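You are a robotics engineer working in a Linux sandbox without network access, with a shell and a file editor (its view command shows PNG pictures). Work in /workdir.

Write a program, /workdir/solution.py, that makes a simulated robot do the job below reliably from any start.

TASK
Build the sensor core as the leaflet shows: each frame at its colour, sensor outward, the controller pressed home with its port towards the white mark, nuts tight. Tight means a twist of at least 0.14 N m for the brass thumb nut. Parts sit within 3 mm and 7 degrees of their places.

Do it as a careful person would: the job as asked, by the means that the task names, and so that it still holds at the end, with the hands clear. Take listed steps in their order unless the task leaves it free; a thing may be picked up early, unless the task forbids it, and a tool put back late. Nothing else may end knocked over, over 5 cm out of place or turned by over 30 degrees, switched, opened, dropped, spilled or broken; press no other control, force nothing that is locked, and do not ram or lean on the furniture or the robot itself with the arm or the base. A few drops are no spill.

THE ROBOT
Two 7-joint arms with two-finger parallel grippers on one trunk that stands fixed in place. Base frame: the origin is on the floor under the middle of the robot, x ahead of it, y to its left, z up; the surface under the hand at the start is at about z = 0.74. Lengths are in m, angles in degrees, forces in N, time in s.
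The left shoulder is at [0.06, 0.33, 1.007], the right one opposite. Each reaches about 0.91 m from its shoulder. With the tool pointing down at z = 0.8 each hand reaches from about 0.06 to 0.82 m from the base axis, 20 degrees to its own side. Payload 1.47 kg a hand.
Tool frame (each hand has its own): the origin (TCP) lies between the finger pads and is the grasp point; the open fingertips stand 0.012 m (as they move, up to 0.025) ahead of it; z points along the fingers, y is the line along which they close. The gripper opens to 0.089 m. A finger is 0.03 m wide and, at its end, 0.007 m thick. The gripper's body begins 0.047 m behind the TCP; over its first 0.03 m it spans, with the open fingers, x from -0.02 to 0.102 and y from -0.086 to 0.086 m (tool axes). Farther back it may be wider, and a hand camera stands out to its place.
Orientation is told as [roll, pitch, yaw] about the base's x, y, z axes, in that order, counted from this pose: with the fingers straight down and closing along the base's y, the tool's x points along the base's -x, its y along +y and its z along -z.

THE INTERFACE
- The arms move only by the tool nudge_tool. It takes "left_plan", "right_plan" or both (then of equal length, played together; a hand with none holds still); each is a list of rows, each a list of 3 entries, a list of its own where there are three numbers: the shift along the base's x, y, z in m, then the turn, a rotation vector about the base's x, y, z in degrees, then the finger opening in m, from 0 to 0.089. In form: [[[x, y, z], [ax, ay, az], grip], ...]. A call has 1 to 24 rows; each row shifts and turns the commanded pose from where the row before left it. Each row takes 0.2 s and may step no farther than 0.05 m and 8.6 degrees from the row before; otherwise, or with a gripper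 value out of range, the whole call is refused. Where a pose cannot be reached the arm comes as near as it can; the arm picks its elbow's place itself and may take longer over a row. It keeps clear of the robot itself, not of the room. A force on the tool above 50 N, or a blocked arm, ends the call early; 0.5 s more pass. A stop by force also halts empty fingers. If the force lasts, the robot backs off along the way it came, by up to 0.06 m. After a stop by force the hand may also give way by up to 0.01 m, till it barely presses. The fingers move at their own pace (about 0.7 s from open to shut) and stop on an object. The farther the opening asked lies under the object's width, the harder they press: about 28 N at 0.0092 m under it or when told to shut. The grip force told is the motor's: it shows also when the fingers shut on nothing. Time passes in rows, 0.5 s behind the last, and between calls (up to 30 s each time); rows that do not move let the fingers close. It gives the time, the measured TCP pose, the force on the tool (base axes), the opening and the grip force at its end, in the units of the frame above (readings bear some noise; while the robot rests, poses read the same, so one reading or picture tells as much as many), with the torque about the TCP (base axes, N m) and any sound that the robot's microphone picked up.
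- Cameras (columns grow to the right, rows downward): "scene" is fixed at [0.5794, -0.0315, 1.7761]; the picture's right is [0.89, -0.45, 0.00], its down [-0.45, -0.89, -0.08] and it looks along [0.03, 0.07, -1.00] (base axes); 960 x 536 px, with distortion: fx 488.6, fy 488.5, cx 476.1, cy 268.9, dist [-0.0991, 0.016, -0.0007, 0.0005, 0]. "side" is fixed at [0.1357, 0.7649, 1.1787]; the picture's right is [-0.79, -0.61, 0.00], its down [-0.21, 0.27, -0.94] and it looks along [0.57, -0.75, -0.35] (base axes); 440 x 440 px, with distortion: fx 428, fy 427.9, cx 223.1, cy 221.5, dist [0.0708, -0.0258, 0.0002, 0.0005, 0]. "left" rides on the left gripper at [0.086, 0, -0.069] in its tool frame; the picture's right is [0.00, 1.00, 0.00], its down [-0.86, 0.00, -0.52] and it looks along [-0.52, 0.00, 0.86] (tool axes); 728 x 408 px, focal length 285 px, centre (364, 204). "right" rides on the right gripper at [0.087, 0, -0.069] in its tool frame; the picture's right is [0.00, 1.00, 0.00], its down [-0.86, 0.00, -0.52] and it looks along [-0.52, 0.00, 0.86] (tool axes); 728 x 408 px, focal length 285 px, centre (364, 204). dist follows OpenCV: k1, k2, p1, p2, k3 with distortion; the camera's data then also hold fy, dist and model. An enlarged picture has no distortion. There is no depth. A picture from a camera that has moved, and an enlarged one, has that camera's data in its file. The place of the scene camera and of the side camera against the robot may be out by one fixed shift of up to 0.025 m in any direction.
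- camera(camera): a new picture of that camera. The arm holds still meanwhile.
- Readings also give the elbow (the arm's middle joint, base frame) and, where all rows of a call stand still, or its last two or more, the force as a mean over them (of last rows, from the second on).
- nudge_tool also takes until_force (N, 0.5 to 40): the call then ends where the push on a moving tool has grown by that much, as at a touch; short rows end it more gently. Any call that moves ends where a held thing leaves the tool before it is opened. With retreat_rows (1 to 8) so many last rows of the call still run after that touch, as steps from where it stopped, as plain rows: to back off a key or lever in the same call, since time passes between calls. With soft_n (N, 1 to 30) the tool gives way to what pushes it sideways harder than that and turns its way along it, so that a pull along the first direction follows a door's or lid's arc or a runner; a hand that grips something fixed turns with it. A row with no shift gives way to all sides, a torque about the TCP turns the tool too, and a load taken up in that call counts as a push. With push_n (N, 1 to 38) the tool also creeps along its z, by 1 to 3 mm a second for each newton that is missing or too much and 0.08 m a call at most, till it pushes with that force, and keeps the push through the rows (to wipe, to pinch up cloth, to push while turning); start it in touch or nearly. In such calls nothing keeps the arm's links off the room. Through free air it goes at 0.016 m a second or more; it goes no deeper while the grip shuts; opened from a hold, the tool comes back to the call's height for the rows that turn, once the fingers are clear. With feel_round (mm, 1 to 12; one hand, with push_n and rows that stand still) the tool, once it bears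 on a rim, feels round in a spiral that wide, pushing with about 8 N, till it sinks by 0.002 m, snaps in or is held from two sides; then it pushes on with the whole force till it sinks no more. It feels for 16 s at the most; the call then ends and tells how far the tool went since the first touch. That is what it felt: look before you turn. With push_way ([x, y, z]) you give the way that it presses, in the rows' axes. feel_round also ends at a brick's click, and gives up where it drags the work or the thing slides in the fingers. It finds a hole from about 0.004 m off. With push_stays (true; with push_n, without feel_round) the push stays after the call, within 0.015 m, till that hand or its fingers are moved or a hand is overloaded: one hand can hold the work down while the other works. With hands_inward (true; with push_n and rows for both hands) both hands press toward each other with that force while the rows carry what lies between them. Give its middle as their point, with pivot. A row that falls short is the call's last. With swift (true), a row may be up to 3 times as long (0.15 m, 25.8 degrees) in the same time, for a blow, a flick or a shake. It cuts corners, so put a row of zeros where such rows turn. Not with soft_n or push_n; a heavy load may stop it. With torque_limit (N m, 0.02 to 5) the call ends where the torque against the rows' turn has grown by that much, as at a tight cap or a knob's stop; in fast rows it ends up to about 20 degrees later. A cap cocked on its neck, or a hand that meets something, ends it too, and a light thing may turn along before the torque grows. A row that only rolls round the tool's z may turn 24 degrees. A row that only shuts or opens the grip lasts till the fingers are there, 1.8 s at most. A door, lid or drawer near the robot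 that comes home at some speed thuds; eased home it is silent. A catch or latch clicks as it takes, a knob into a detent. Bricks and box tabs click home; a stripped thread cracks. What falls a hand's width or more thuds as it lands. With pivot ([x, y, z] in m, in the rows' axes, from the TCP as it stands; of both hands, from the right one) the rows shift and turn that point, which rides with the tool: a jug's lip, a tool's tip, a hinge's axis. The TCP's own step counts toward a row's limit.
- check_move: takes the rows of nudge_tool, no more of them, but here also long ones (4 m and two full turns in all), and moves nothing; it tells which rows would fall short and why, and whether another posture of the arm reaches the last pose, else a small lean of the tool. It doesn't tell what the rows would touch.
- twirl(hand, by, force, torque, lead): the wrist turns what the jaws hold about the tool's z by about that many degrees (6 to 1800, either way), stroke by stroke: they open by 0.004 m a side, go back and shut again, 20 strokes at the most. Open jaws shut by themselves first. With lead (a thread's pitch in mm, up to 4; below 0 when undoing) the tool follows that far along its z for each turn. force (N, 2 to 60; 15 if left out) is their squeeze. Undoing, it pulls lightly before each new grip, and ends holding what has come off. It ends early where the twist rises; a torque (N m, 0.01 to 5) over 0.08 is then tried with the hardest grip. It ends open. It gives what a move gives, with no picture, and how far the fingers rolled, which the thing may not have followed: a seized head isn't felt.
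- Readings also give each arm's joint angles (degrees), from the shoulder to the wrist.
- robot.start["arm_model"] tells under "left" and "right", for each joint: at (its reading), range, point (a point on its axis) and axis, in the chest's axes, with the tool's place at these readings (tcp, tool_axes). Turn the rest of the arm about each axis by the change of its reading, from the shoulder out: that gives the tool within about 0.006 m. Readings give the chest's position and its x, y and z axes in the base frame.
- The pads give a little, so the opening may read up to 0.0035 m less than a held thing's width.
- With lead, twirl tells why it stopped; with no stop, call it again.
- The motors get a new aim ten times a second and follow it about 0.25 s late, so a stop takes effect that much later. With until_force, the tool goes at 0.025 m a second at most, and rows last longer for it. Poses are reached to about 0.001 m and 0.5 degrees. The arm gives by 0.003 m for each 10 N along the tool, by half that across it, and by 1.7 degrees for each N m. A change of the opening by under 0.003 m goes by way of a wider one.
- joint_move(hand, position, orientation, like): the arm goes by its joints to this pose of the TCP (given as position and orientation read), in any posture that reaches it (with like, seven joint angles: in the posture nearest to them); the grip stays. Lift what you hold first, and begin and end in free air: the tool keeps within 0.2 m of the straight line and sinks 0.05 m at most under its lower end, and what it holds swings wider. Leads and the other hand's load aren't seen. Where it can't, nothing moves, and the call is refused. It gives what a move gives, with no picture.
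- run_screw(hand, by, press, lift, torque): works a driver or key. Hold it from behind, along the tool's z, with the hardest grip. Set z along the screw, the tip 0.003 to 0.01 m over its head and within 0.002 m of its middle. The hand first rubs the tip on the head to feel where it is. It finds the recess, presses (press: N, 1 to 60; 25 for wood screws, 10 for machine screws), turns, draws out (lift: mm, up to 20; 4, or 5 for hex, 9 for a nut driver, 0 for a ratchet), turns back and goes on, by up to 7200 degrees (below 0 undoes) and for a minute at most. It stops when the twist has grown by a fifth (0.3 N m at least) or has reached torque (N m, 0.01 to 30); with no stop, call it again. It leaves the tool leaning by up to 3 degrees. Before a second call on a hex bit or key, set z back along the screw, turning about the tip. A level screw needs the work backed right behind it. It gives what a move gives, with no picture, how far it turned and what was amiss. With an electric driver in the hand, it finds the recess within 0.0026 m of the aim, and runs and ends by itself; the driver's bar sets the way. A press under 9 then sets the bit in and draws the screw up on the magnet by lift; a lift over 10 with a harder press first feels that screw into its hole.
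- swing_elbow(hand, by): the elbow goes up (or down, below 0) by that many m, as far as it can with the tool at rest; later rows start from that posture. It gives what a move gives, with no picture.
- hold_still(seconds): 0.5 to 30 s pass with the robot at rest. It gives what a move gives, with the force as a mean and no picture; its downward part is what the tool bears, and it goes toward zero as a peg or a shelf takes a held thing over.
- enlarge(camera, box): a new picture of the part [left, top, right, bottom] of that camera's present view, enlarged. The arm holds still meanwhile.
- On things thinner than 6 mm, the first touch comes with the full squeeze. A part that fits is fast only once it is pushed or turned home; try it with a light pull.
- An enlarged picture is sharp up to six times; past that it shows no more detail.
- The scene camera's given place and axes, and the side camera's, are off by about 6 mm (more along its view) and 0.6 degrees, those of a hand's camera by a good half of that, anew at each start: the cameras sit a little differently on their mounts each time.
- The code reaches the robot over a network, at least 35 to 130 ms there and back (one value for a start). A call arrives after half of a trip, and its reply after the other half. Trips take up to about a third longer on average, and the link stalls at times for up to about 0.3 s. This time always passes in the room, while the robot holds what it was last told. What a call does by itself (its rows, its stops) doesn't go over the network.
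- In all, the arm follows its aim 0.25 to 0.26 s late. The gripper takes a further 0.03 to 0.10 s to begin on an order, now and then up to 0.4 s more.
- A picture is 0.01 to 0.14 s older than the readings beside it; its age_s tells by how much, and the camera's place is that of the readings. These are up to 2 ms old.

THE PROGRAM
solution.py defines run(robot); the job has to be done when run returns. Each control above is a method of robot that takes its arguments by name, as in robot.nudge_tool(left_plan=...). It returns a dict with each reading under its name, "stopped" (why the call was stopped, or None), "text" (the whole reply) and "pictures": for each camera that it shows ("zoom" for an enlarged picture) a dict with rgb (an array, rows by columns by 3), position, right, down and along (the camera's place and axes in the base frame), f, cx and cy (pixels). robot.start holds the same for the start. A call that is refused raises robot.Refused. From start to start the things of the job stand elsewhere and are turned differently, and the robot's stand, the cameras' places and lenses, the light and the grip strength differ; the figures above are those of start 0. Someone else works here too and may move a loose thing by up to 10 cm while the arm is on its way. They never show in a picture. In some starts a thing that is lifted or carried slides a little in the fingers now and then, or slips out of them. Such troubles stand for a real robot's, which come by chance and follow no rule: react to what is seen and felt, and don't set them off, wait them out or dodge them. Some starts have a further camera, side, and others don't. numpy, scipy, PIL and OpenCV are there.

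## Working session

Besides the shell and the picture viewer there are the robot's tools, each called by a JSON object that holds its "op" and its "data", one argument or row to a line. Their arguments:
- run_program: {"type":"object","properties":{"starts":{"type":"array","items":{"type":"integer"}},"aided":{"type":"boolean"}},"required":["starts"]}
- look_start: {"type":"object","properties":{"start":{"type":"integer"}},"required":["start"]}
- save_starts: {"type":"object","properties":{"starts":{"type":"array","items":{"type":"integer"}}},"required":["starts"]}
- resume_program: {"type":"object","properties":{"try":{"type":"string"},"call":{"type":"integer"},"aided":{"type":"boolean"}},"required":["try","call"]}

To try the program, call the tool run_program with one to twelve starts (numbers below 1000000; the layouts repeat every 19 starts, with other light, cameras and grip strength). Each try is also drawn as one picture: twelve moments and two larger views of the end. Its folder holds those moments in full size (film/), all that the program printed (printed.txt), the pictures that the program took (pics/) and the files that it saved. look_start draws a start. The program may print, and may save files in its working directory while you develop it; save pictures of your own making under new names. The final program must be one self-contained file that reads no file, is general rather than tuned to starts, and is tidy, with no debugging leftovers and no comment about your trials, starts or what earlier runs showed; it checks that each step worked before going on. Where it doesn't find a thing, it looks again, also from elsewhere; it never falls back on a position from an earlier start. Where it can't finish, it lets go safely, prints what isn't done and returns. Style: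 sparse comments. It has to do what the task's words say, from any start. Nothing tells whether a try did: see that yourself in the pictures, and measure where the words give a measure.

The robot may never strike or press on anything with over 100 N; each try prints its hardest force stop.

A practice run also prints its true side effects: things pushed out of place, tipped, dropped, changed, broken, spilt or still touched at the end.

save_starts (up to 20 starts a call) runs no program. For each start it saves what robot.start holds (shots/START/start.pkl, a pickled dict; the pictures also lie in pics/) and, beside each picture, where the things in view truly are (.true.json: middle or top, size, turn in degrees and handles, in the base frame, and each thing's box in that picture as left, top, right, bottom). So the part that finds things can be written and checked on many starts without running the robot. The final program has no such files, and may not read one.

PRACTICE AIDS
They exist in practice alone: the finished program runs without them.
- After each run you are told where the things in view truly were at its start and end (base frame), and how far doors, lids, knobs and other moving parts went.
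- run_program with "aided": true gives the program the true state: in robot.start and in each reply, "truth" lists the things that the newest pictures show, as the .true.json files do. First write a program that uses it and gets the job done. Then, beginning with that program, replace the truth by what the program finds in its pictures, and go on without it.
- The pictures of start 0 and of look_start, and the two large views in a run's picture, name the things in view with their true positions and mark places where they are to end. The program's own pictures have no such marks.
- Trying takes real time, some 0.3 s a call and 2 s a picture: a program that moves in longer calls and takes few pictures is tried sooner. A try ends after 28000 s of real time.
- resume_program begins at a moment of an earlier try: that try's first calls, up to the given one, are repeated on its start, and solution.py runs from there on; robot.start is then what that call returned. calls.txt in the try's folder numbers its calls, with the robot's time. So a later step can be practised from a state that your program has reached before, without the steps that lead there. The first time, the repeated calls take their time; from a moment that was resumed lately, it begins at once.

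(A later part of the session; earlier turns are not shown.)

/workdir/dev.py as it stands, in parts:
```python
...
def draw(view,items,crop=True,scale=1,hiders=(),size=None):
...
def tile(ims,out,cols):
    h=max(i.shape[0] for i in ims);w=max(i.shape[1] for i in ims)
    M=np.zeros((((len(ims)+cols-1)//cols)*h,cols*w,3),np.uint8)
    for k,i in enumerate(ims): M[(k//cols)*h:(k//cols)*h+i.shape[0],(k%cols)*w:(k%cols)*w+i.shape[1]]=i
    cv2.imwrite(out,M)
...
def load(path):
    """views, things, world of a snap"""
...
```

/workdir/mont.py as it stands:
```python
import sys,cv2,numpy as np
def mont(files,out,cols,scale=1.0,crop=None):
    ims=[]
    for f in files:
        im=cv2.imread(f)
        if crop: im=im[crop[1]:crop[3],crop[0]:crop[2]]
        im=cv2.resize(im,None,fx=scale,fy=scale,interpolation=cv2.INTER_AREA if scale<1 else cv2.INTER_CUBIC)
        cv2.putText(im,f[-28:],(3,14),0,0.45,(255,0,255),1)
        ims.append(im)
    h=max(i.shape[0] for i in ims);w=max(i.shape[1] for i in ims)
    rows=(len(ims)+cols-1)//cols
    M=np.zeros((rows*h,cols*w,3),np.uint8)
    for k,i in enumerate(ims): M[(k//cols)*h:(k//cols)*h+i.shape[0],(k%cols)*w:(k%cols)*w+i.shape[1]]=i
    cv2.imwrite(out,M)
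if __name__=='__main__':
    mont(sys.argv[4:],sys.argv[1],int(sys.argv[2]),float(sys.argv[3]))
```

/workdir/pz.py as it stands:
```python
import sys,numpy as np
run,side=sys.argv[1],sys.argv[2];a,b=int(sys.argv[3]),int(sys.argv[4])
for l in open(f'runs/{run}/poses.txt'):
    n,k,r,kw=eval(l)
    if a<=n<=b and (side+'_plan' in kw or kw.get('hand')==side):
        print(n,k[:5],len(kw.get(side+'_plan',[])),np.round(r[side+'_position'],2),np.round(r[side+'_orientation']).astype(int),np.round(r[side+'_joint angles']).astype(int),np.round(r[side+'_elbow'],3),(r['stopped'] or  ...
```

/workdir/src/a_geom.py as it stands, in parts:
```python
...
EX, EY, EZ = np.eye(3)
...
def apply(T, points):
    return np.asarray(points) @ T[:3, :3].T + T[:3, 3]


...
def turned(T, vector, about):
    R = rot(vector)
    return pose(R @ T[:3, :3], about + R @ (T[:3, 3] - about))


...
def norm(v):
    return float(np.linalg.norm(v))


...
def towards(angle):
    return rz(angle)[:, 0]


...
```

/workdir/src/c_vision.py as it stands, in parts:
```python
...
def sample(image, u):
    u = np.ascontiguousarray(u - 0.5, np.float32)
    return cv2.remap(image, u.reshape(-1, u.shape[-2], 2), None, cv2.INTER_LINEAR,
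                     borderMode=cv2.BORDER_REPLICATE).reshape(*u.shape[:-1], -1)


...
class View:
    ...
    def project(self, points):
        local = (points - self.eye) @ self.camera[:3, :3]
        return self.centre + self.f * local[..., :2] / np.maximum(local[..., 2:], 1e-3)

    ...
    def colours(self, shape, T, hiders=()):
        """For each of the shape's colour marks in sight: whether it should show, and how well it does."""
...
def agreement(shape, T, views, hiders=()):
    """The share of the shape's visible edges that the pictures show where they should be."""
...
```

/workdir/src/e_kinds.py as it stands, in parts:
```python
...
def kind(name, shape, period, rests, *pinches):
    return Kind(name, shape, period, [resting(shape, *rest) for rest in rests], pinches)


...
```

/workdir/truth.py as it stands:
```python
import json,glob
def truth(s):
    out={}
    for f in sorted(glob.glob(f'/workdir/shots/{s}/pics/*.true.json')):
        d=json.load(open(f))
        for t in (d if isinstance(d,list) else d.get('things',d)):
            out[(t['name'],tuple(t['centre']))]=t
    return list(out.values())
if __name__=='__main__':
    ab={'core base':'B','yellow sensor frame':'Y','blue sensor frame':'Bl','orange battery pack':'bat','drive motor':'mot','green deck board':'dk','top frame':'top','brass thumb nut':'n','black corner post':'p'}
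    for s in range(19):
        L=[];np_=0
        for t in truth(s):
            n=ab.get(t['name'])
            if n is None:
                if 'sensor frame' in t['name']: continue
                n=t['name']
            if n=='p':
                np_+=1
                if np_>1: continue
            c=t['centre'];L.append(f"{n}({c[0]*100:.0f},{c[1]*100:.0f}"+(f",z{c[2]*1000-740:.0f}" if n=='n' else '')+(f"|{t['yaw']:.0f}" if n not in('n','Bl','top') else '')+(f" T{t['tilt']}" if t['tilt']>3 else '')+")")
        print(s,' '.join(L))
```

{"op": "run_program", "data": {
  "starts": [3,8,9]
}}

```text
start 3: the program ran to its end; ended at 1073 s after 741 calls; force stops 0; side effects: none; picture: runs/015_start3/film.png
truly, at the start (base frame, m): core base middle [0.423, 0.124, 0.793], turned -79.0 degrees; yellow sensor frame middle [0.512, 0.404, 0.786], turned -2.0 degrees; red sensor frame middle [0.51, 0.36, 0.786], turned -2.0 degrees; green sensor frame middle [0.508, 0.316, 0.786], turned -2.0 degrees; blue sensor frame middle [0.507, 0.272, 0.786], turned -2.0 degrees; black corner post middle [0.581, -0.089, 0.79], turned -93.0 degrees; black corner post middle [0.578, -0.137, 0.79], turned -93.0 degrees; black corner post middle [0.576, -0.185, 0.79], turned -93.0 degrees; black corner post middle [0.574, -0.233, 0.79], turned -93.0 degrees; orange battery pack middle [0.481, -0.004, 0.748], turned -117.0 degrees; drive motor middle [0.557, 0.072, 0.753], turned -57.0 degrees; green deck board middle [0.732, -0.13, 0.755], turned -86.0 degrees; top frame middle [0.64, 0.347, 0.755], turned -91.0 degrees; brass thumb nut middle [0.421, -0.112, 0.746], turned -81.0 degrees; brass thumb nut middle [0.357, -0.077, 0.746], turned 173.0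 degrees; brass thumb nut middle [0.416, -0.329, 0.746], turned -73.0 degrees
truly, at the end (base frame, m): core base middle [0.423, 0.124, 0.793], turned -80.0 degrees; yellow sensor frame middle [0.512, 0.404, 0.786], turned -2.0 degrees; red sensor frame middle [0.51, 0.359, 0.786], turned -2.0 degrees; green sensor frame middle [0.508, 0.315, 0.786], turned -2.0 degrees; blue sensor frame middle [0.415, 0.173, 0.79], turned -170.0 degrees; black corner post middle [0.478, 0.086, 0.79], turned -79.0 degrees; black corner post middle [0.461, 0.178, 0.79], turned -80.0 degrees; black corner post middle [0.368, 0.161, 0.79], turned -80.0 degrees; black corner post middle [0.386, 0.069, 0.79], turned -80.0 degrees; orange battery pack middle [0.405, 0.12, 0.756], turned -80.0 degrees; drive motor middle [0.442, 0.127, 0.761], turned 107.0 degrees; green deck board middle [0.423, 0.124, 0.785], turned -80.0 degrees; top frame middle [0.64, 0.347, 0.755], turned -91.0 degrees; brass thumb nut middle [0.421, -0.112, 0.746], turned -81.0 degrees; brass thumb nut middle [0.357, -0.077, 0.746], turned 173.0 degrees; brass thumb nut middle [0.416, -0.329, 0.746], turned -73.0 degrees
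Trying again: the fingers did not close on the controller
Trying again: the fingers did not close on the controller
Trying again: the blue frame is no longer where it was
Trying again: the green frame is no longer where it was
Trying again: the green frame is no longer where it was
Trying again: the green frame is no longer where it was
Trying again: the green frame is no longer where it was
Trying again: the green frame is no longer where it was
Not done: the green frame is not in its place

start 8: the program ran to its end; ended at 32 s after 16 calls; force stops 0; side effects: none; picture: runs/015_start8/film.png
truly, at the start (base frame, m): core base middle [0.445, 0.084, 0.793], turned 137.0 degrees; yellow sensor frame middle [0.452, 0.378, 0.786], turned -26.0 degrees; red sensor frame middle [0.433, 0.339, 0.786], turned -26.0 degrees; green sensor frame middle [0.414, 0.299, 0.786], turned -26.0 degrees; blue sensor frame middle [0.394, 0.26, 0.786], turned -26.0 degrees; black corner post middle [0.571, -0.045, 0.79], turned -86.0 degrees; black corner post middle [0.574, -0.093, 0.79], turned -86.0 degrees; black corner post middle [0.577, -0.141, 0.79], turned -86.0 degrees; black corner post middle [0.58, -0.188, 0.79], turned -86.0 degrees; orange battery pack middle [0.717, -0.033, 0.748], turned -39.0 degrees; drive motor middle [0.554, 0.51, 0.753], turned -77.0 degrees; green deck board middle [0.69, -0.139, 0.755], turned -64.0 degrees; top frame middle [0.652, 0.298, 0.755], turned -93.0 degrees; brass thumb nut middle [0.406, -0.115, 0.746], turned 28.0 degrees; brass thumb nut middle [0.392, -0.054, 0.746], turned -27.0 degrees; brass thumb nut middle [0.536, -0.136, 0.754], turned 162.0 degrees
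truly, at the end (base frame, m): core base middle [0.445, 0.084, 0.793], turned 137.0 degrees; yellow sensor frame middle [0.452, 0.378, 0.786], turned -26.0 degrees; red sensor frame middle [0.433, 0.339, 0.786], turned -26.0 degrees; green sensor frame middle [0.414, 0.299, 0.786], turned -26.0 degrees; blue sensor frame middle [0.394, 0.26, 0.786], turned -26.0 degrees; black corner post middle [0.571, -0.045, 0.79], turned -86.0 degrees; black corner post middle [0.574, -0.093, 0.79], turned -86.0 degrees; black corner post middle [0.577, -0.141, 0.79], turned -86.0 degrees; black corner post middle [0.58, -0.188, 0.79], turned -86.0 degrees; orange battery pack middle [0.717, -0.033, 0.748], turned -39.0 degrees; drive motor middle [0.554, 0.51, 0.753], turned -77.0 degrees; green deck board middle [0.69, -0.139, 0.755], turned -64.0 degrees; top frame middle [0.652, 0.298, 0.755], turned -93.0 degrees; brass thumb nut middle [0.406, -0.115, 0.746], turned 28.0 degrees; brass thumb nut middle [0.392, -0.054, 0.746], turned -27.0 degrees; brass thumb nut middle [0.536, -0.136, 0.754], turned 162.0 degrees
Not done: the left hand did not get there

start 9: the program ran to its end; ended at 417 s after 266 calls; force stops 0; side effects: none; picture: runs/015_start9/film.png
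truly, at the start (base frame, m): core base middle [0.568, 0.082, 0.793], turned 17.0 degrees; yellow sensor frame middle [0.595, 0.348, 0.786], turned -16.0 degrees; red sensor frame middle [0.583, 0.306, 0.786], turned -16.0 degrees; green sensor frame middle [0.57, 0.264, 0.786], turned -16.0 degrees; blue sensor frame middle [0.558, 0.222, 0.786], turned -16.0 degrees; black corner post middle [0.629, -0.147, 0.79], turned -87.0 degrees; black corner post middle [0.632, -0.195, 0.79], turned -87.0 degrees; black corner post middle [0.635, -0.243, 0.79], turned -87.0 degrees; black corner post middle [0.638, -0.291, 0.79], turned -87.0 degrees; orange battery pack middle [0.767, 0.164, 0.748], turned -41.0 degrees; drive motor middle [0.578, 0.471, 0.753], turned 88.0 degrees; green deck board middle [0.716, -0.146, 0.755], turned -86.0 degrees; top frame middle [0.743, 0.345, 0.755], turned 14.0 degrees; brass thumb nut middle [0.683, -0.011, 0.746], turned -148.0 degrees; brass thumb nut middle [0.589, -0.128, 0.754], turned 121.0 degrees; brass thumb nut middle [0.394, -0.136, 0.746], turned 176.0 degrees
truly, at the end (base frame, m): core base middle [0.541, 0.049, 0.793], turned 17.0 degrees; yellow sensor frame middle [0.595, 0.348, 0.786], turned -16.0 degrees; red sensor frame middle [0.583, 0.306, 0.786], turned -16.0 degrees; green sensor frame middle [0.57, 0.264, 0.786], turned -16.0 degrees; blue sensor frame middle [0.558, 0.222, 0.786], turned -16.0 degrees; black corner post middle [0.629, -0.147, 0.79], turned -87.0 degrees; black corner post middle [0.632, -0.195, 0.79], turned -87.0 degrees; black corner post middle [0.635, -0.243, 0.79], turned -87.0 degrees; black corner post middle [0.638, -0.291, 0.79], turned -87.0 degrees; orange battery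 pack middle [0.546, 0.03, 0.756], turned 17.0 degrees; drive motor middle [0.535, 0.067, 0.761], turned 17.0 degrees; green deck board middle [0.541, 0.049, 0.785], turned 17.0 degrees; top frame middle [0.743, 0.345, 0.755], turned 14.0 degrees; brass thumb nut middle [0.683, -0.011, 0.746], turned -148.0 degrees; brass thumb nut middle [0.589, -0.128, 0.754], turned 121.0 degrees; brass thumb nut middle [0.394, -0.136, 0.746], turned 176.0 degrees
Trying again: the left hand did not get there
Trying again: the left hand did not get there
Trying again: the left hand did not get there
Trying again: the left hand did not get there
Trying again: the left hand did not get there
Not done: the controller is not in its place
```

```bash
cd /workdir && tail -n 3 runs/015_start8/log.txt | cut -c1-260; python3 pz.py 015_start8 left 12 20; grep -B2 TROUBLE runs/015_start9/log.txt | cut -c1-260 | head -8; python3 pz.py 015_start9 left 222 240; echo;  sed -n '/step controller/,/step post/p' runs/015_start3/log.txt | grep -v snap | cut -c1-170
```

```text
7 #8 noticed <nut (387.4,-52.3,740.0|-0.0) s0.87>
7 #8   snap k002_survey
32 #16 short [7.5 -22.2 5.4] [3.1 -1.8 7.3] [73.7 21.4 -33.7 90.0 -0.80 73.4 -82.8] 105 0.574
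13 nudge 5 [0.43 0.18 0.93] [ 0 10 12] [  60   -6  -40  128    1   65 -148] [0.092 0.34  1.304] 
16 nudge 10 [ 0.48 -0.04  0.99] [  0 -12  55] [ 74  21 -34  90  -1  73 -83] [0.13  0.199 1.266] 
400 #258 ==== step controller
414 #262 short [9.9 -10.1 -2.5] [2.3 0.38 -10.2] [174.7 -68.3 -92.2 53.3 -74.1 99.0 -89.2] 57.1 0.635
414 #262 TROUBLE the left hand did not get there
414 #263 short [9.2 -8.7 -1.5] [1.8 0.58 -9.1] [175.2 -68.3 -92.5 52.9 -74.5 99.1 -90.2] 57.1 0.635
414 #263 TROUBLE the left hand did not get there
415 #264 short [9.3 -8.6 -1.5] [1.8 0.57 -8.6] [175.1 -68.4 -92.5 53.0 -74.5 99.1 -90.7] 57.1 0.635
415 #264 TROUBLE the left hand did not get there
416 #265 short [9.3 -8.6 -1.5] [1.9 0.62 -8.1] [175.1 -68.4 -92.4 53.1 -74.5 99.0 -91.2] 57.1 0.635
238 nudge 1 [0.28 0.44 1.02] [  0   0 150] [ 53 -78 -40 141 -41 108  -3] [-0.082  0.575  1.104] 
239 nudge 22 [0.52 0.28 0.98] [  0 -35 -85] [ 84 -33 -83 124   3  56  95] [0.096 0.488 1.26 ] 

344 #235 ==== step controller
370 #250 located <controller (655.7,-9.9,741.2|69.3 t0.5) s0.82> from [<controller (656.2,-10.2,740.0|69.3) s0.82>] was <controller (655.5,-9.8,740.0|69.6) s0.72>
370 #250 grasp left 40 w29.1 (655.7,-9.9,772.0|69.3 t180.0) 515
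383 #256 before pick <controller (656.1,-9.7,741.2|69.3) s0.87> [0.41 0.21 -0.00]
391 #260 at grasp [0.00 0.00 -0.00] [-0.02 0.22 -0.10] [-0.20 0.10 -0.80]
392 #261 gripped 0.3 [-0.90 0.60 5.7]
392 #261 TROUBLE the fingers did not close on the controller
419 #278 located <controller (656.1,-10.2,741.1|69.4 t0.4) s0.82> from [<controller (656.1,-10.2,741.2|69.5) s0.83>] was <controller (656.1,-9.7,741.2|69.3) s0.82>
419 #278 grasp left 43 w29.1 (656.1,-10.2,771.9|-110.6 t180.0) 513
432 #284 before pick <controller (656.0,-10.5,741.1|69.5) s0.84> [-0.17 -0.27 -0.00]
441 #289 at grasp [-0.00 -0.00 -0.00] [-0.11 -0.28 0.11] [-0.20 0.30 -0.30]
442 #290 gripped 23 [0.80 -0.80 3.4]
442 #290 TROUBLE the fingers did not close on the controller
462 #303 located <controller (651.8,-9.2,741.0|68.4 t0.7) s0.86> from [<controller (651.8,-9.3,741.1|68.5) s0.83>] was <controller (656.0,-10.5,741.1|69.5) s0.82>
462 #303 grasp left 60 w29.1 (650.8,-11.7,771.6|68.4 t173.0) 529
475 #309 before pick <controller (651.9,-8.7,741.0|68.6) s0.88> [0.08 0.43 -0.00]
483 #313 at grasp [-0.00 -0.00 -0.00] [0.13 0.06 -0.15] [-0.20 0.40 0.70]
484 #314 gripped 29.2 [-0.10 -0.20 0.00]
488 #316 lifted 29.2 [-0.50 0.10 0.20]
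512 #332 core <base (423.5,123.5,741.0|-79.6 t0.1) s0.80> [0.16 0.17 -0.03]
512 #332 in hand 0.64 [-0.54 -0.10 2.3] [-0.12 -3.4 -0.00]
512 #332 deck (-0.4,0.5,38.6|-0.4 t0.4)
516 #334   peck -2.6 [0.22 0.17] [-0.05 -0.06 -0.07] [0.00 0.00 0.00]
516 #335   peck -1.9 [-0.78 -0.43] [-0.05 -0.06 -0.17] [0.70 -1.3 0.00]
517 #336   peck -0.6 [-0.04 -0.34] [-0.03 -0.15 -0.05] [-1.6 -0.30 2.5]
518 #337   peck -1.4 [-0.63 0.46] [-0.03 -0.15 -0.15] [-0.10 -1.1 -1.3]
519 #338   peck -0.7 [-0.03 -0.24] [-0.03 -0.15 -0.15] [-0.70 -0.40 -0.60]
520 #339   peck -0.6 [-0.08 -0.03] [-0.05 -0.06 -0.17] [-0.60 -0.80 1.00]
520 #340   peck 0 [-0.13 -0.14] [-0.03 -0.15 -0.15] [-0.90 0.30 2.8]
520 #340   plug 0 [-0.13 -0.14] [-0.03 -0.15 -0.15] [-0.90 0.30 2.8] [0.01 0.01 -0.02]
521 #341   plug 0.5 [-0.06 -0.24] [0.15 -0.02 -0.17] [-1.8 -0.50 5.2] [-0.03 0.04 -0.05]
522 #342   plug 1.7 [-0.02 -0.20] [0.07 -0.14 -0.15] [-3.1 0.60 8.1] [0.03 0.08 0.00]
523 #343   plug 2.3 [0.18 -0.30] [0.07 -0.14 -0.15] [-5.9 1.4 9.2] [0.03 0.13 0.02]
524 #344   plug 3.6 [-0.20 -0.03] [0.13 0.08 -0.29] [-3.0 1.00 11.0] [-0.01 0.08 -0.01]
524 #345   plug 5.1 [0.10 0.07] [0.13 0.08 -0.29] [-3.0 1.2 11.7] [0.01 0.07 0.02]
525 #346   plug 5.5 [0.19 0.02] [0.03 0.06 -0.29] [-4.3 1.1 15.3] [0.11 0.18 0.03]
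526 #347   plug 5.6 [0.19 0.02] [0.04 0.06 -0.19] [-4.3 0.60 17.1] [0.12 0.19 0.06]
527 #348   plug 5.9 [0.21 -0.25] [0.00 0.25 -0.32] [-5.3 0.70 19.7] [0.15 0.14 0.09]
528 #349   plug 7.7 [0.12 -0.63] [-0.05 -0.06 -0.17] [-6.5 1.4 23.8] [0.18 0.25 0.09]
528 #350   plug 8.9 [0.11 -0.72] [0.10 0.27 -0.13] [-4.0 0.40 22.8] [0.06 0.11 0.16]
535 #357 core <base (423.5,123.7,741.0|-79.6 t0.1) s0.78> [0.04 0.16 -0.02]
535 #357 confirm <controller (424.1,123.1,785.2|-80.1 t4.3) s0.59> [0.69 0.45 -0.64] [3.5 -2.5 -0.46]
535 #357 ==== step post
```

```bash
cd /workdir && sed -n '/step post/,$p' runs/015_start3/log.txt | cut -c1-150 | awk 'NR<=32' | grep -v snap; sed -n '/step blue/,$p' runs/015_start3/log.txt | cut -c1-150 | head -60 | grep -v -e _wide -e _close; grep -A1 'confirm <contr' runs/015_start3/log.txt
```

```text
535 #357 ==== step post
558 #372 located <post (580.7,-89.1,748.8|-2.9 t0.3) s0.72> from [<post (580.8,-89.0,748.0|-3.8) s0.73>] was <post (583.0,-90.7,748.0|-5.9) s0.60>
558 #372 grasp left 42 w17.8 (580.6,-88.9,833.8|-92.9 t180.0) 1222
570 #377 before pick <post (580.6,-89.0,748.8|-3.0) s0.58> [-0.03 -0.04 -0.00]
577 #381 at grasp [0.00 0.00 -0.00] [-0.21 -0.19 0.02] [-0.10 0.20 0.00]
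578 #382 gripped 18 [0.20 0.90 0.20]
582 #384 lifted 18 [0.20 0.20 0.40]
600 #399 core <base (423.4,123.4,741.0|-79.6 t0.1) s0.88> [-0.13 -0.28 -0.02]
600 #399 in hand 0.64 [-0.18 -0.29 0.37] [0.62 -0.22 0.63]
603 #401   feel -2.4 [0.55 -0.22] [0.30 -0.15 0.00] [0.00 0.00 0.00]
604 #402   feel -1.1 [0.30 0.25] [0.32 -0.25 0.00] [-0.40 0.90 -0.80]
605 #403   feel -0 [-0.78 0.05] [-0.15 -0.44 0.00] [-0.30 1.4 -1.3]
606 #404   feel 1.3 [-0.68 0.54] [-0.35 0.03 0.00] [0.10 1.8 -0.20]
607 #405   feel 1.8 [0.25 -0.13] [0.11 0.32 -0.10] [-0.80 1.2 -0.80]
608 #406   feel 3.1 [0.50 0.55] [0.32 -0.25 0.00] [-1.4 0.10 -1.7]
608 #406   slide -94.4 [0.50 0.55] [0.32 -0.25 0.00] [0.00 0.00 0.00]
609 #407   slide -82.1 [-0.03 0.45] [-0.15 0.07 -0.10] [1.00 2.2 0.40]
611 #408   slide -69.5 [0.03 0.32] [-0.13 -0.03 -0.10] [1.3 1.3 0.40]
612 #409   slide -58 [0.17 0.45] [-0.15 0.07 -0.10] [2.4 1.7 1.4]
614 #410   slide -45.8 [0.37 0.41] [-0.19 0.27 -0.10] [3.5 2.7 1.6]
616 #411   slide -34.2 [0.14 0.45] [-0.29 0.25 -0.20] [1.5 2.7 1.8]
617 #412   slide -21.8 [0.17 0.35] [-0.15 0.07 -0.10] [1.7 2.0 0.50]
619 #413   slide -10.5 [0.37 0.31] [-0.19 0.27 -0.10] [2.6 2.1 0.20]
620 #414   slide -1.7 [0.24 0.25] [-0.29 0.25 -0.10] [3.3 2.5 2.0]
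621 #415   slide 0.3 [0.19 0.22] [-0.27 0.15 -0.10] [2.3 2.6 1.2]
622 #416   slide 1.1 [0.27 0.25] [-0.15 0.07 -0.10] [1.00 1.9 2.7]
622 #417   slide 1.1 [0.30 0.37] [-0.23 -0.05 -0.10] [0.10 2.9 5.5]
623 #418   slide 1.1 [0.30 0.37] [-0.23 -0.05 -0.10] [1.1 2.3 6.8]
880 #615 ==== step blue frame
897 #624 located <blue frame (506.4,274.1,785.7|-2.3 t88.6) s0.58> from [<blue frame (506.5,274.3,785.3|-2.4 t88.8) s0.62>] was <blue frame (506.6,273
897 #624 grasp left 33 w2 (506.4,275.4,837.9|-2.3 t178.6) 306
903 #628 before pick <blue frame (506.5,273.5,785.7|-1.9 t88.6) s0.00> [0.04 -0.65 0.00]
903 #628   snap k054_pick
903 #628 TROUBLE the blue frame is no longer where it was
913 #634 located <blue frame (506.7,274.1,786.5|-2.4 t89.1) s0.59> from [<blue frame (507.8,275.8,785.7|176.4 t88.6) s0.63>] was <blue frame (506.4,27
913 #634 grasp left 54 w2 (504.8,274.1,838.7|-2.4 t173.0) 318
919 #638 before pick <blue frame (506.7,273.2,786.5|-2.2 t90.0) s0.40> [0.09 -0.84 -0.00]
919 #638   snap k057_pick
926 #643 at grasp [-0.00 0.00 0.00] [-0.11 -0.20 0.19] [-0.30 -0.10 -0.20]
926 #644 gripped 2 [0.70 1.7 -0.50]
930 #646 lifted 2 [-0.20 0.20 -0.30]
954 #663 core <base (423.1,123.3,740.9|-79.4 t0.1) s0.81> [-0.15 -0.12 -0.02]
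954 #663 in hand 0.83 [-0.86 -0.12 -0.40] [0.37 0.45 -0.10]
954 #663   snap k058_held
958 #665   feel -1.7 [0.18 0.38] [-0.02 -0.28 0.15] [0.00 0.00 0.00]
958 #666   feel -0.6 [-0.82 -0.22] [-0.02 -0.28 0.15] [-0.10 0.50 0.00]
959 #667   feel 0.5 [0.48 -0.72] [-0.02 -0.28 0.15] [0.20 -0.80 -0.80]
960 #668   feel 1.8 [-0.02 0.48] [-0.02 -0.28 0.15] [-1.2 0.20 -0.50]
961 #669   feel 2.6 [-0.02 0.38] [-0.02 -0.28 0.15] [-0.30 0.00 0.60]
962 #670   feel 3.8 [-0.22 0.08] [-0.02 -0.28 0.15] [0.30 -0.10 -0.50]
962 #670   slide -68.7 [-0.22 0.08] [-0.02 -0.28 0.15] [0.00 0.00 0.00]
963 #671   slide -57.5 [-0.42 -0.22] [-0.02 -0.28 0.15] [-1.5 -0.40 0.30]
965 #672   slide -45.3 [-0.54 0.43] [-0.06 -0.08 0.15] [0.60 -0.10 0.90]
966 #673   slide -32.6 [-0.52 -0.12] [-0.02 -0.28 0.15] [0.20 -0.60 1.6]
968 #674   slide -20.4 [1.3 0.16] [-0.00 -0.38 0.15] [-1.4 0.30 0.30]
970 #675   slide -9 [1.3 0.64] [-0.13 0.31 0.05] [1.1 0.30 1.00]
971 #676 stop left stopped in row 3 (left hand): the force on the tool changed by as much as was asked; the commanded pose now lies on the row's line,
971 #676   slide -6.8 [0.91 0.52] [-0.19 0.10 0.16] [-0.30 0.60 1.7]
973 #677 stop left stopped in row 2 (left hand): the force on the tool changed by as much as was asked; the commanded pose now lies on the row's line,
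973 #677   slide -7.1 [1.5 -0.02] [-0.23 0.29 0.06] [2.4 -0.40 0.80]
974 #678 stop left stopped in row 2 (left hand): the force on the tool changed by as much as was asked; the commanded pose now lies on the row's line,
974 #678   slide -6.9 [1.2 -0.16] [-0.27 -0.02 0.17] [-1.4 -0.10 1.2]
975 #679 stop left stopped in row 2 (left hand): the force on the tool changed by as much as was asked; the commanded pose now lies on the row's line,
975 #679   slide -6.9 [1.4 -0.14] [-0.29 0.08 0.17] [-0.40 0.70 1.00]
976 #680   slide -6.9 [1.4 -0.14] [-0.07 0.02 0.15] [-0.40 0.50 8.3]
985 #690 core <base (423.0,123.4,740.9|-79.6 t0.1) s0.77> [-0.06 0.10 -0.02]
985 #690 confirm <blue frame (415.5,169.9,791.5|-170.0 t90.6) s0.45> [-0.92 0.63 0.05] [0.61 -0.45 0.16]
985 #690   snap k059_confirm
985 #690 ==== step green frame
1002 #697 located <green frame (508.2,317.1,785.5|-2.4 t91.1) s0.48> from [<green frame (509.1,318.6,785.8|176.3 t90.0) s0.53> <green frame (508.1,316
1002 #697 grasp left 36 w2 (508.1,316.0,837.8|-2.4 t178.9) 256
1007 #701 before pick <green frame (507.9,316.7,785.5|-2.5 t91.1) s0.07> [-0.31 -0.35 -0.00]
1007 #701   snap k062_pick
1007 #701 TROUBLE the green frame is no longer where it was
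1017 #707 located <green frame (508.5,318.0,785.1|-3.0 t92.2) s0.47> from [<green frame (509.2,319.3,785.5|-4.3 t91.1) s0.61>] was <green frame (508.2
1017 #707 grasp left 54 w2 (506.1,316.1,837.3|-3.3 t172.7) 260
1022 #711 before pick <green frame (508.6,317.6,785.1|-2.6 t92.2) s0.09> [0.11 -0.39 -0.00]
1022 #711   snap k065_pick
1022 #711 TROUBLE the green frame is no longer where it was
535 #357 confirm <controller (424.1,123.1,785.2|-80.1 t4.3) s0.59> [0.69 0.45 -0.64] [3.5 -2.5 -0.46]
535 #357   snap k031_confirm
```

```bash
cd /workdir && python3 mont.py v/a.jpg 1 0.9 runs/015_start3/k031_confirm.jpg runs/015_start3/k058_held.jpg runs/015_start3/k059_confirm.jpg; cat > x5.py <<'E'
def run(robot):
    r=robot.start
    def show(r):
        print(r['left_position'],r['left_joint angles'],r['left_elbow'],r['stopped'],r['time'])
    show(r)
    for az,rad in((-42,.57),(-50,.57),(-60,.55),(-50,.45),(-65,.45),(-55,.65)):
        p=np.array([.06,.33,.99])+towards(az)*rad
        try:
            r=robot.joint_move(hand='left',position=p.tolist(),orientation=[0,0,az+100],like=[-az,0,0,110,0,70,-80]);show(r)
        except robot.Refused as e: print(az,rad,e)
    print(robot.check_move(left_plan=[[[0.1,-0.0,0],[0,0,0],.05]])['text'])
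E
./mkx x5.py
```

```text
(no output)
```

View /workdir/v/a.jpg

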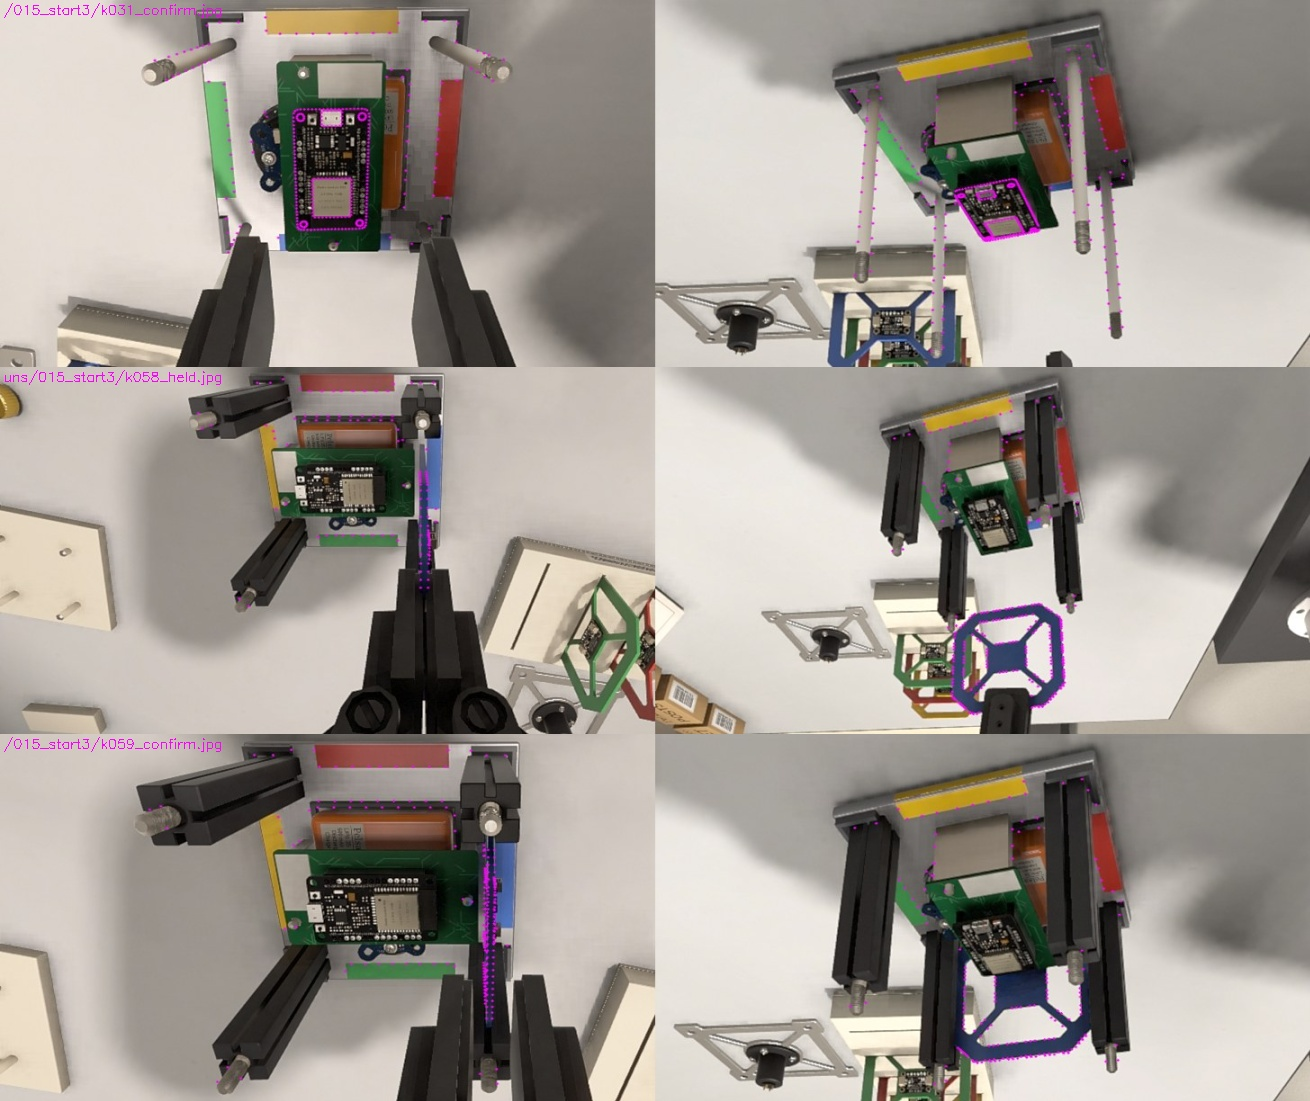

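{"op": "resume_program", "data": {
  "try": "015_start8",
  "call": 13
}}

```text
start 8: the program ran to its end; ended at 32 s after 7 calls; force stops 0; side effects: none; picture: runs/016_start8/film.png
truly, at the start (base frame, m): core base middle [0.445, 0.084, 0.793], turned 137.0 degrees; yellow sensor frame middle [0.452, 0.378, 0.786], turned -26.0 degrees; red sensor frame middle [0.433, 0.339, 0.786], turned -26.0 degrees; green sensor frame middle [0.414, 0.299, 0.786], turned -26.0 degrees; blue sensor frame middle [0.394, 0.26, 0.786], turned -26.0 degrees; black corner post middle [0.571, -0.045, 0.79], turned -86.0 degrees; black corner post middle [0.574, -0.093, 0.79], turned -86.0 degrees; black corner post middle [0.577, -0.141, 0.79], turned -86.0 degrees; black corner post middle [0.58, -0.188, 0.79], turned -86.0 degrees; orange battery pack middle [0.717, -0.033, 0.748], turned -39.0 degrees; drive motor middle [0.554, 0.51, 0.753], turned -77.0 degrees; green deck board middle [0.69, -0.139, 0.755], turned -64.0 degrees; top frame middle [0.652, 0.298, 0.755], turned -93.0 degrees; brass thumb nut middle [0.406, -0.115, 0.746], turned 28.0 degrees; brass thumb nut middle [0.392, -0.054, 0.746], turned -27.0 degrees; brass thumb nut middle [0.536, -0.136, 0.754], turned 162.0 degrees
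truly, at the end (base frame, m): core base middle [0.445, 0.084, 0.793], turned 137.0 degrees; yellow sensor frame middle [0.452, 0.378, 0.786], turned -26.0 degrees; red sensor frame middle [0.433, 0.339, 0.786], turned -26.0 degrees; green sensor frame middle [0.414, 0.299, 0.786], turned -26.0 degrees; blue sensor frame middle [0.394, 0.26, 0.786], turned -26.0 degrees; black corner post middle [0.571, -0.045, 0.79], turned -86.0 degrees; black corner post middle [0.574, -0.093, 0.79], turned -86.0 degrees; black corner post middle [0.577, -0.141, 0.79], turned -86.0 degrees; black corner post middle [0.58, -0.188, 0.79], turned -86.0 degrees; orange battery pack middle [0.717, -0.033, 0.748], turned -39.0 degrees; drive motor middle [0.554, 0.51, 0.753], turned -77.0 degrees; green deck board middle [0.69, -0.139, 0.755], turned -64.0 degrees; top frame middle [0.652, 0.298, 0.755], turned -93.0 degrees; brass thumb nut middle [0.406, -0.115, 0.746], turned 28.0 degrees; brass thumb nut middle [0.392, -0.054, 0.746], turned -27.0 degrees; brass thumb nut middle [0.536, -0.136, 0.754], turned 162.0 degrees
[0.4287, 0.185, 0.9261] [59.5, -6.5, -39.6, 128.2, 1.2, 64.9, -147.9] [0.0925, 0.3409, 1.3025] None 28.0
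-42 0.57 it found no way there; nothing moved
-50 0.57 it found no way there; nothing moved
-60 0.55 it found no way there; nothing moved
[0.3487, -0.014, 0.9892] [50.9, -4.6, -0.8, 118.3, -0.1, 66.3, -79.9] [0.0768, 0.3081, 1.3043] None 30.6
[0.2497, -0.0779, 0.99] [57.5, -4.6, 7.3, 118.2, 0.7, 66.3, -80.4] [0.0705, 0.3012, 1.3023] None 31.7
-55 0.65 it found no way there; nothing moved
every row is in reach
```

```bash
cd /workdir && ls runs/015_start3 | grep -E 'k0(5[2-9]|6[0-4]).*jpg' | tr '\n' ' '; cat > t11.py <<'E'
from dev import *
ims=[]
for n in ('053','061'):
    views,(t,),world=load(f'runs/015_start3/k{n}_close.pkl')
    hid=[o.body for o in world if norm(o.middle-t.middle)<.2 and o.kind is not t.kind]
    for T in (t.T,turned(t.T,EZ*180,t.T[:3,3])):
        for v in views:
            print(n,round(agreement(t.kind.shape,T,[v],hid),2),' '.join(f"{'+' if w else '-'}{l:.1f}" for w,l in v.colours(t.kind.shape,T,hid)))
    for v in views:
        ims.append(draw(v,[t.body],hiders=hid,size=(480,400)))
        u=v.project(apply(t.T,np.array([p for _,p in t.kind.shape.marks])[:8]));tn=sample(v.tones,u[None])[0]-v.grey
        print(np.round(np.degrees(np.arctan2(tn[:,2],tn[:,1]))),np.hypot(tn[:,1],tn[:,2]),tn[:,0])
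tile(ims,'v/a.jpg',4)
E
python3 t11.py
```

```text
k052_wide.jpg k053_close.jpg k054_pick.jpg k055_wide.jpg k056_close.jpg k057_pick.jpg k058_held.jpg k059_confirm.jpg k060_wide.jpg k061_close.jpg k062_pick.jpg k063_wide.jpg k064_close.jpg 053 0.57 +0.0 +1.0 +1.0 +1.0 +1.0 +0.2 -0.0 -0.0 -0.0 -0.0
053 0.38 +0.3 +1.0 +1.0 +1.0 +1.0 +0.0 -0.0 -0.0 -0.0 -0.0
053 0.67 +0.6 +1.0 +0.6 +0.6 +1.0 +0.3 +0.0 +0.0 +0.0 +0.0
053 0.72 +0.2 +1.0 +0.8 +1.0 +1.0 +0.5 +0.0 +0.0 +0.0 +0.0
[ -81. -103. -112. -110. -108. -102.   72.   67.] [0.107 0.31  0.63  0.535 0.334 0.141 0.116 0.135] [-1.222 -0.705 -0.704 -0.677 -0.835 -1.302 -0.07  -0.761]
[-105. -105. -103. -107. -107.  -96.   75.   60.] [0.166 0.292 0.354 0.415 0.313 0.082 0.104 0.112] [-1.22  -0.64  -0.57  -0.619 -0.622 -1.085  0.082 -0.654]
061 0.66 +0.3 +0.5 +0.5 +0.5 +0.6 +0.3 -0.0 -0.0 -0.0 -0.0
061 0.77 +0.0 +0.4 +0.5 +0.1 +0.2 +0.0 -0.0 -0.0 -0.0 -0.0
061 0.54 +0.2 +0.6 +1.0 +1.0 +0.6 +0.1 +0.0 +0.0 +0.0 +0.0
061 0.26 +0.0 +0.2 +0.7 +0.7 +0.4 +0.0 +0.0 +0.0 +0.0 +0.0
[129. 154. 134. 132. 135. 134.  71.  67.] [0.235 0.259 0.308 0.307 0.283 0.252 0.119 0.151] [-1.172 -0.799 -0.92  -0.948 -0.832 -1.243 -0.058 -0.612]
[ 149.  155.  158.  158. -172.  138.  -37.   29.] [0.149 0.22  0.261 0.178 0.192 0.108 0.004 0.023] [-1.094 -0.72  -0.842 -0.608 -0.55  -0.955  0.046 -0.28 ]
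```

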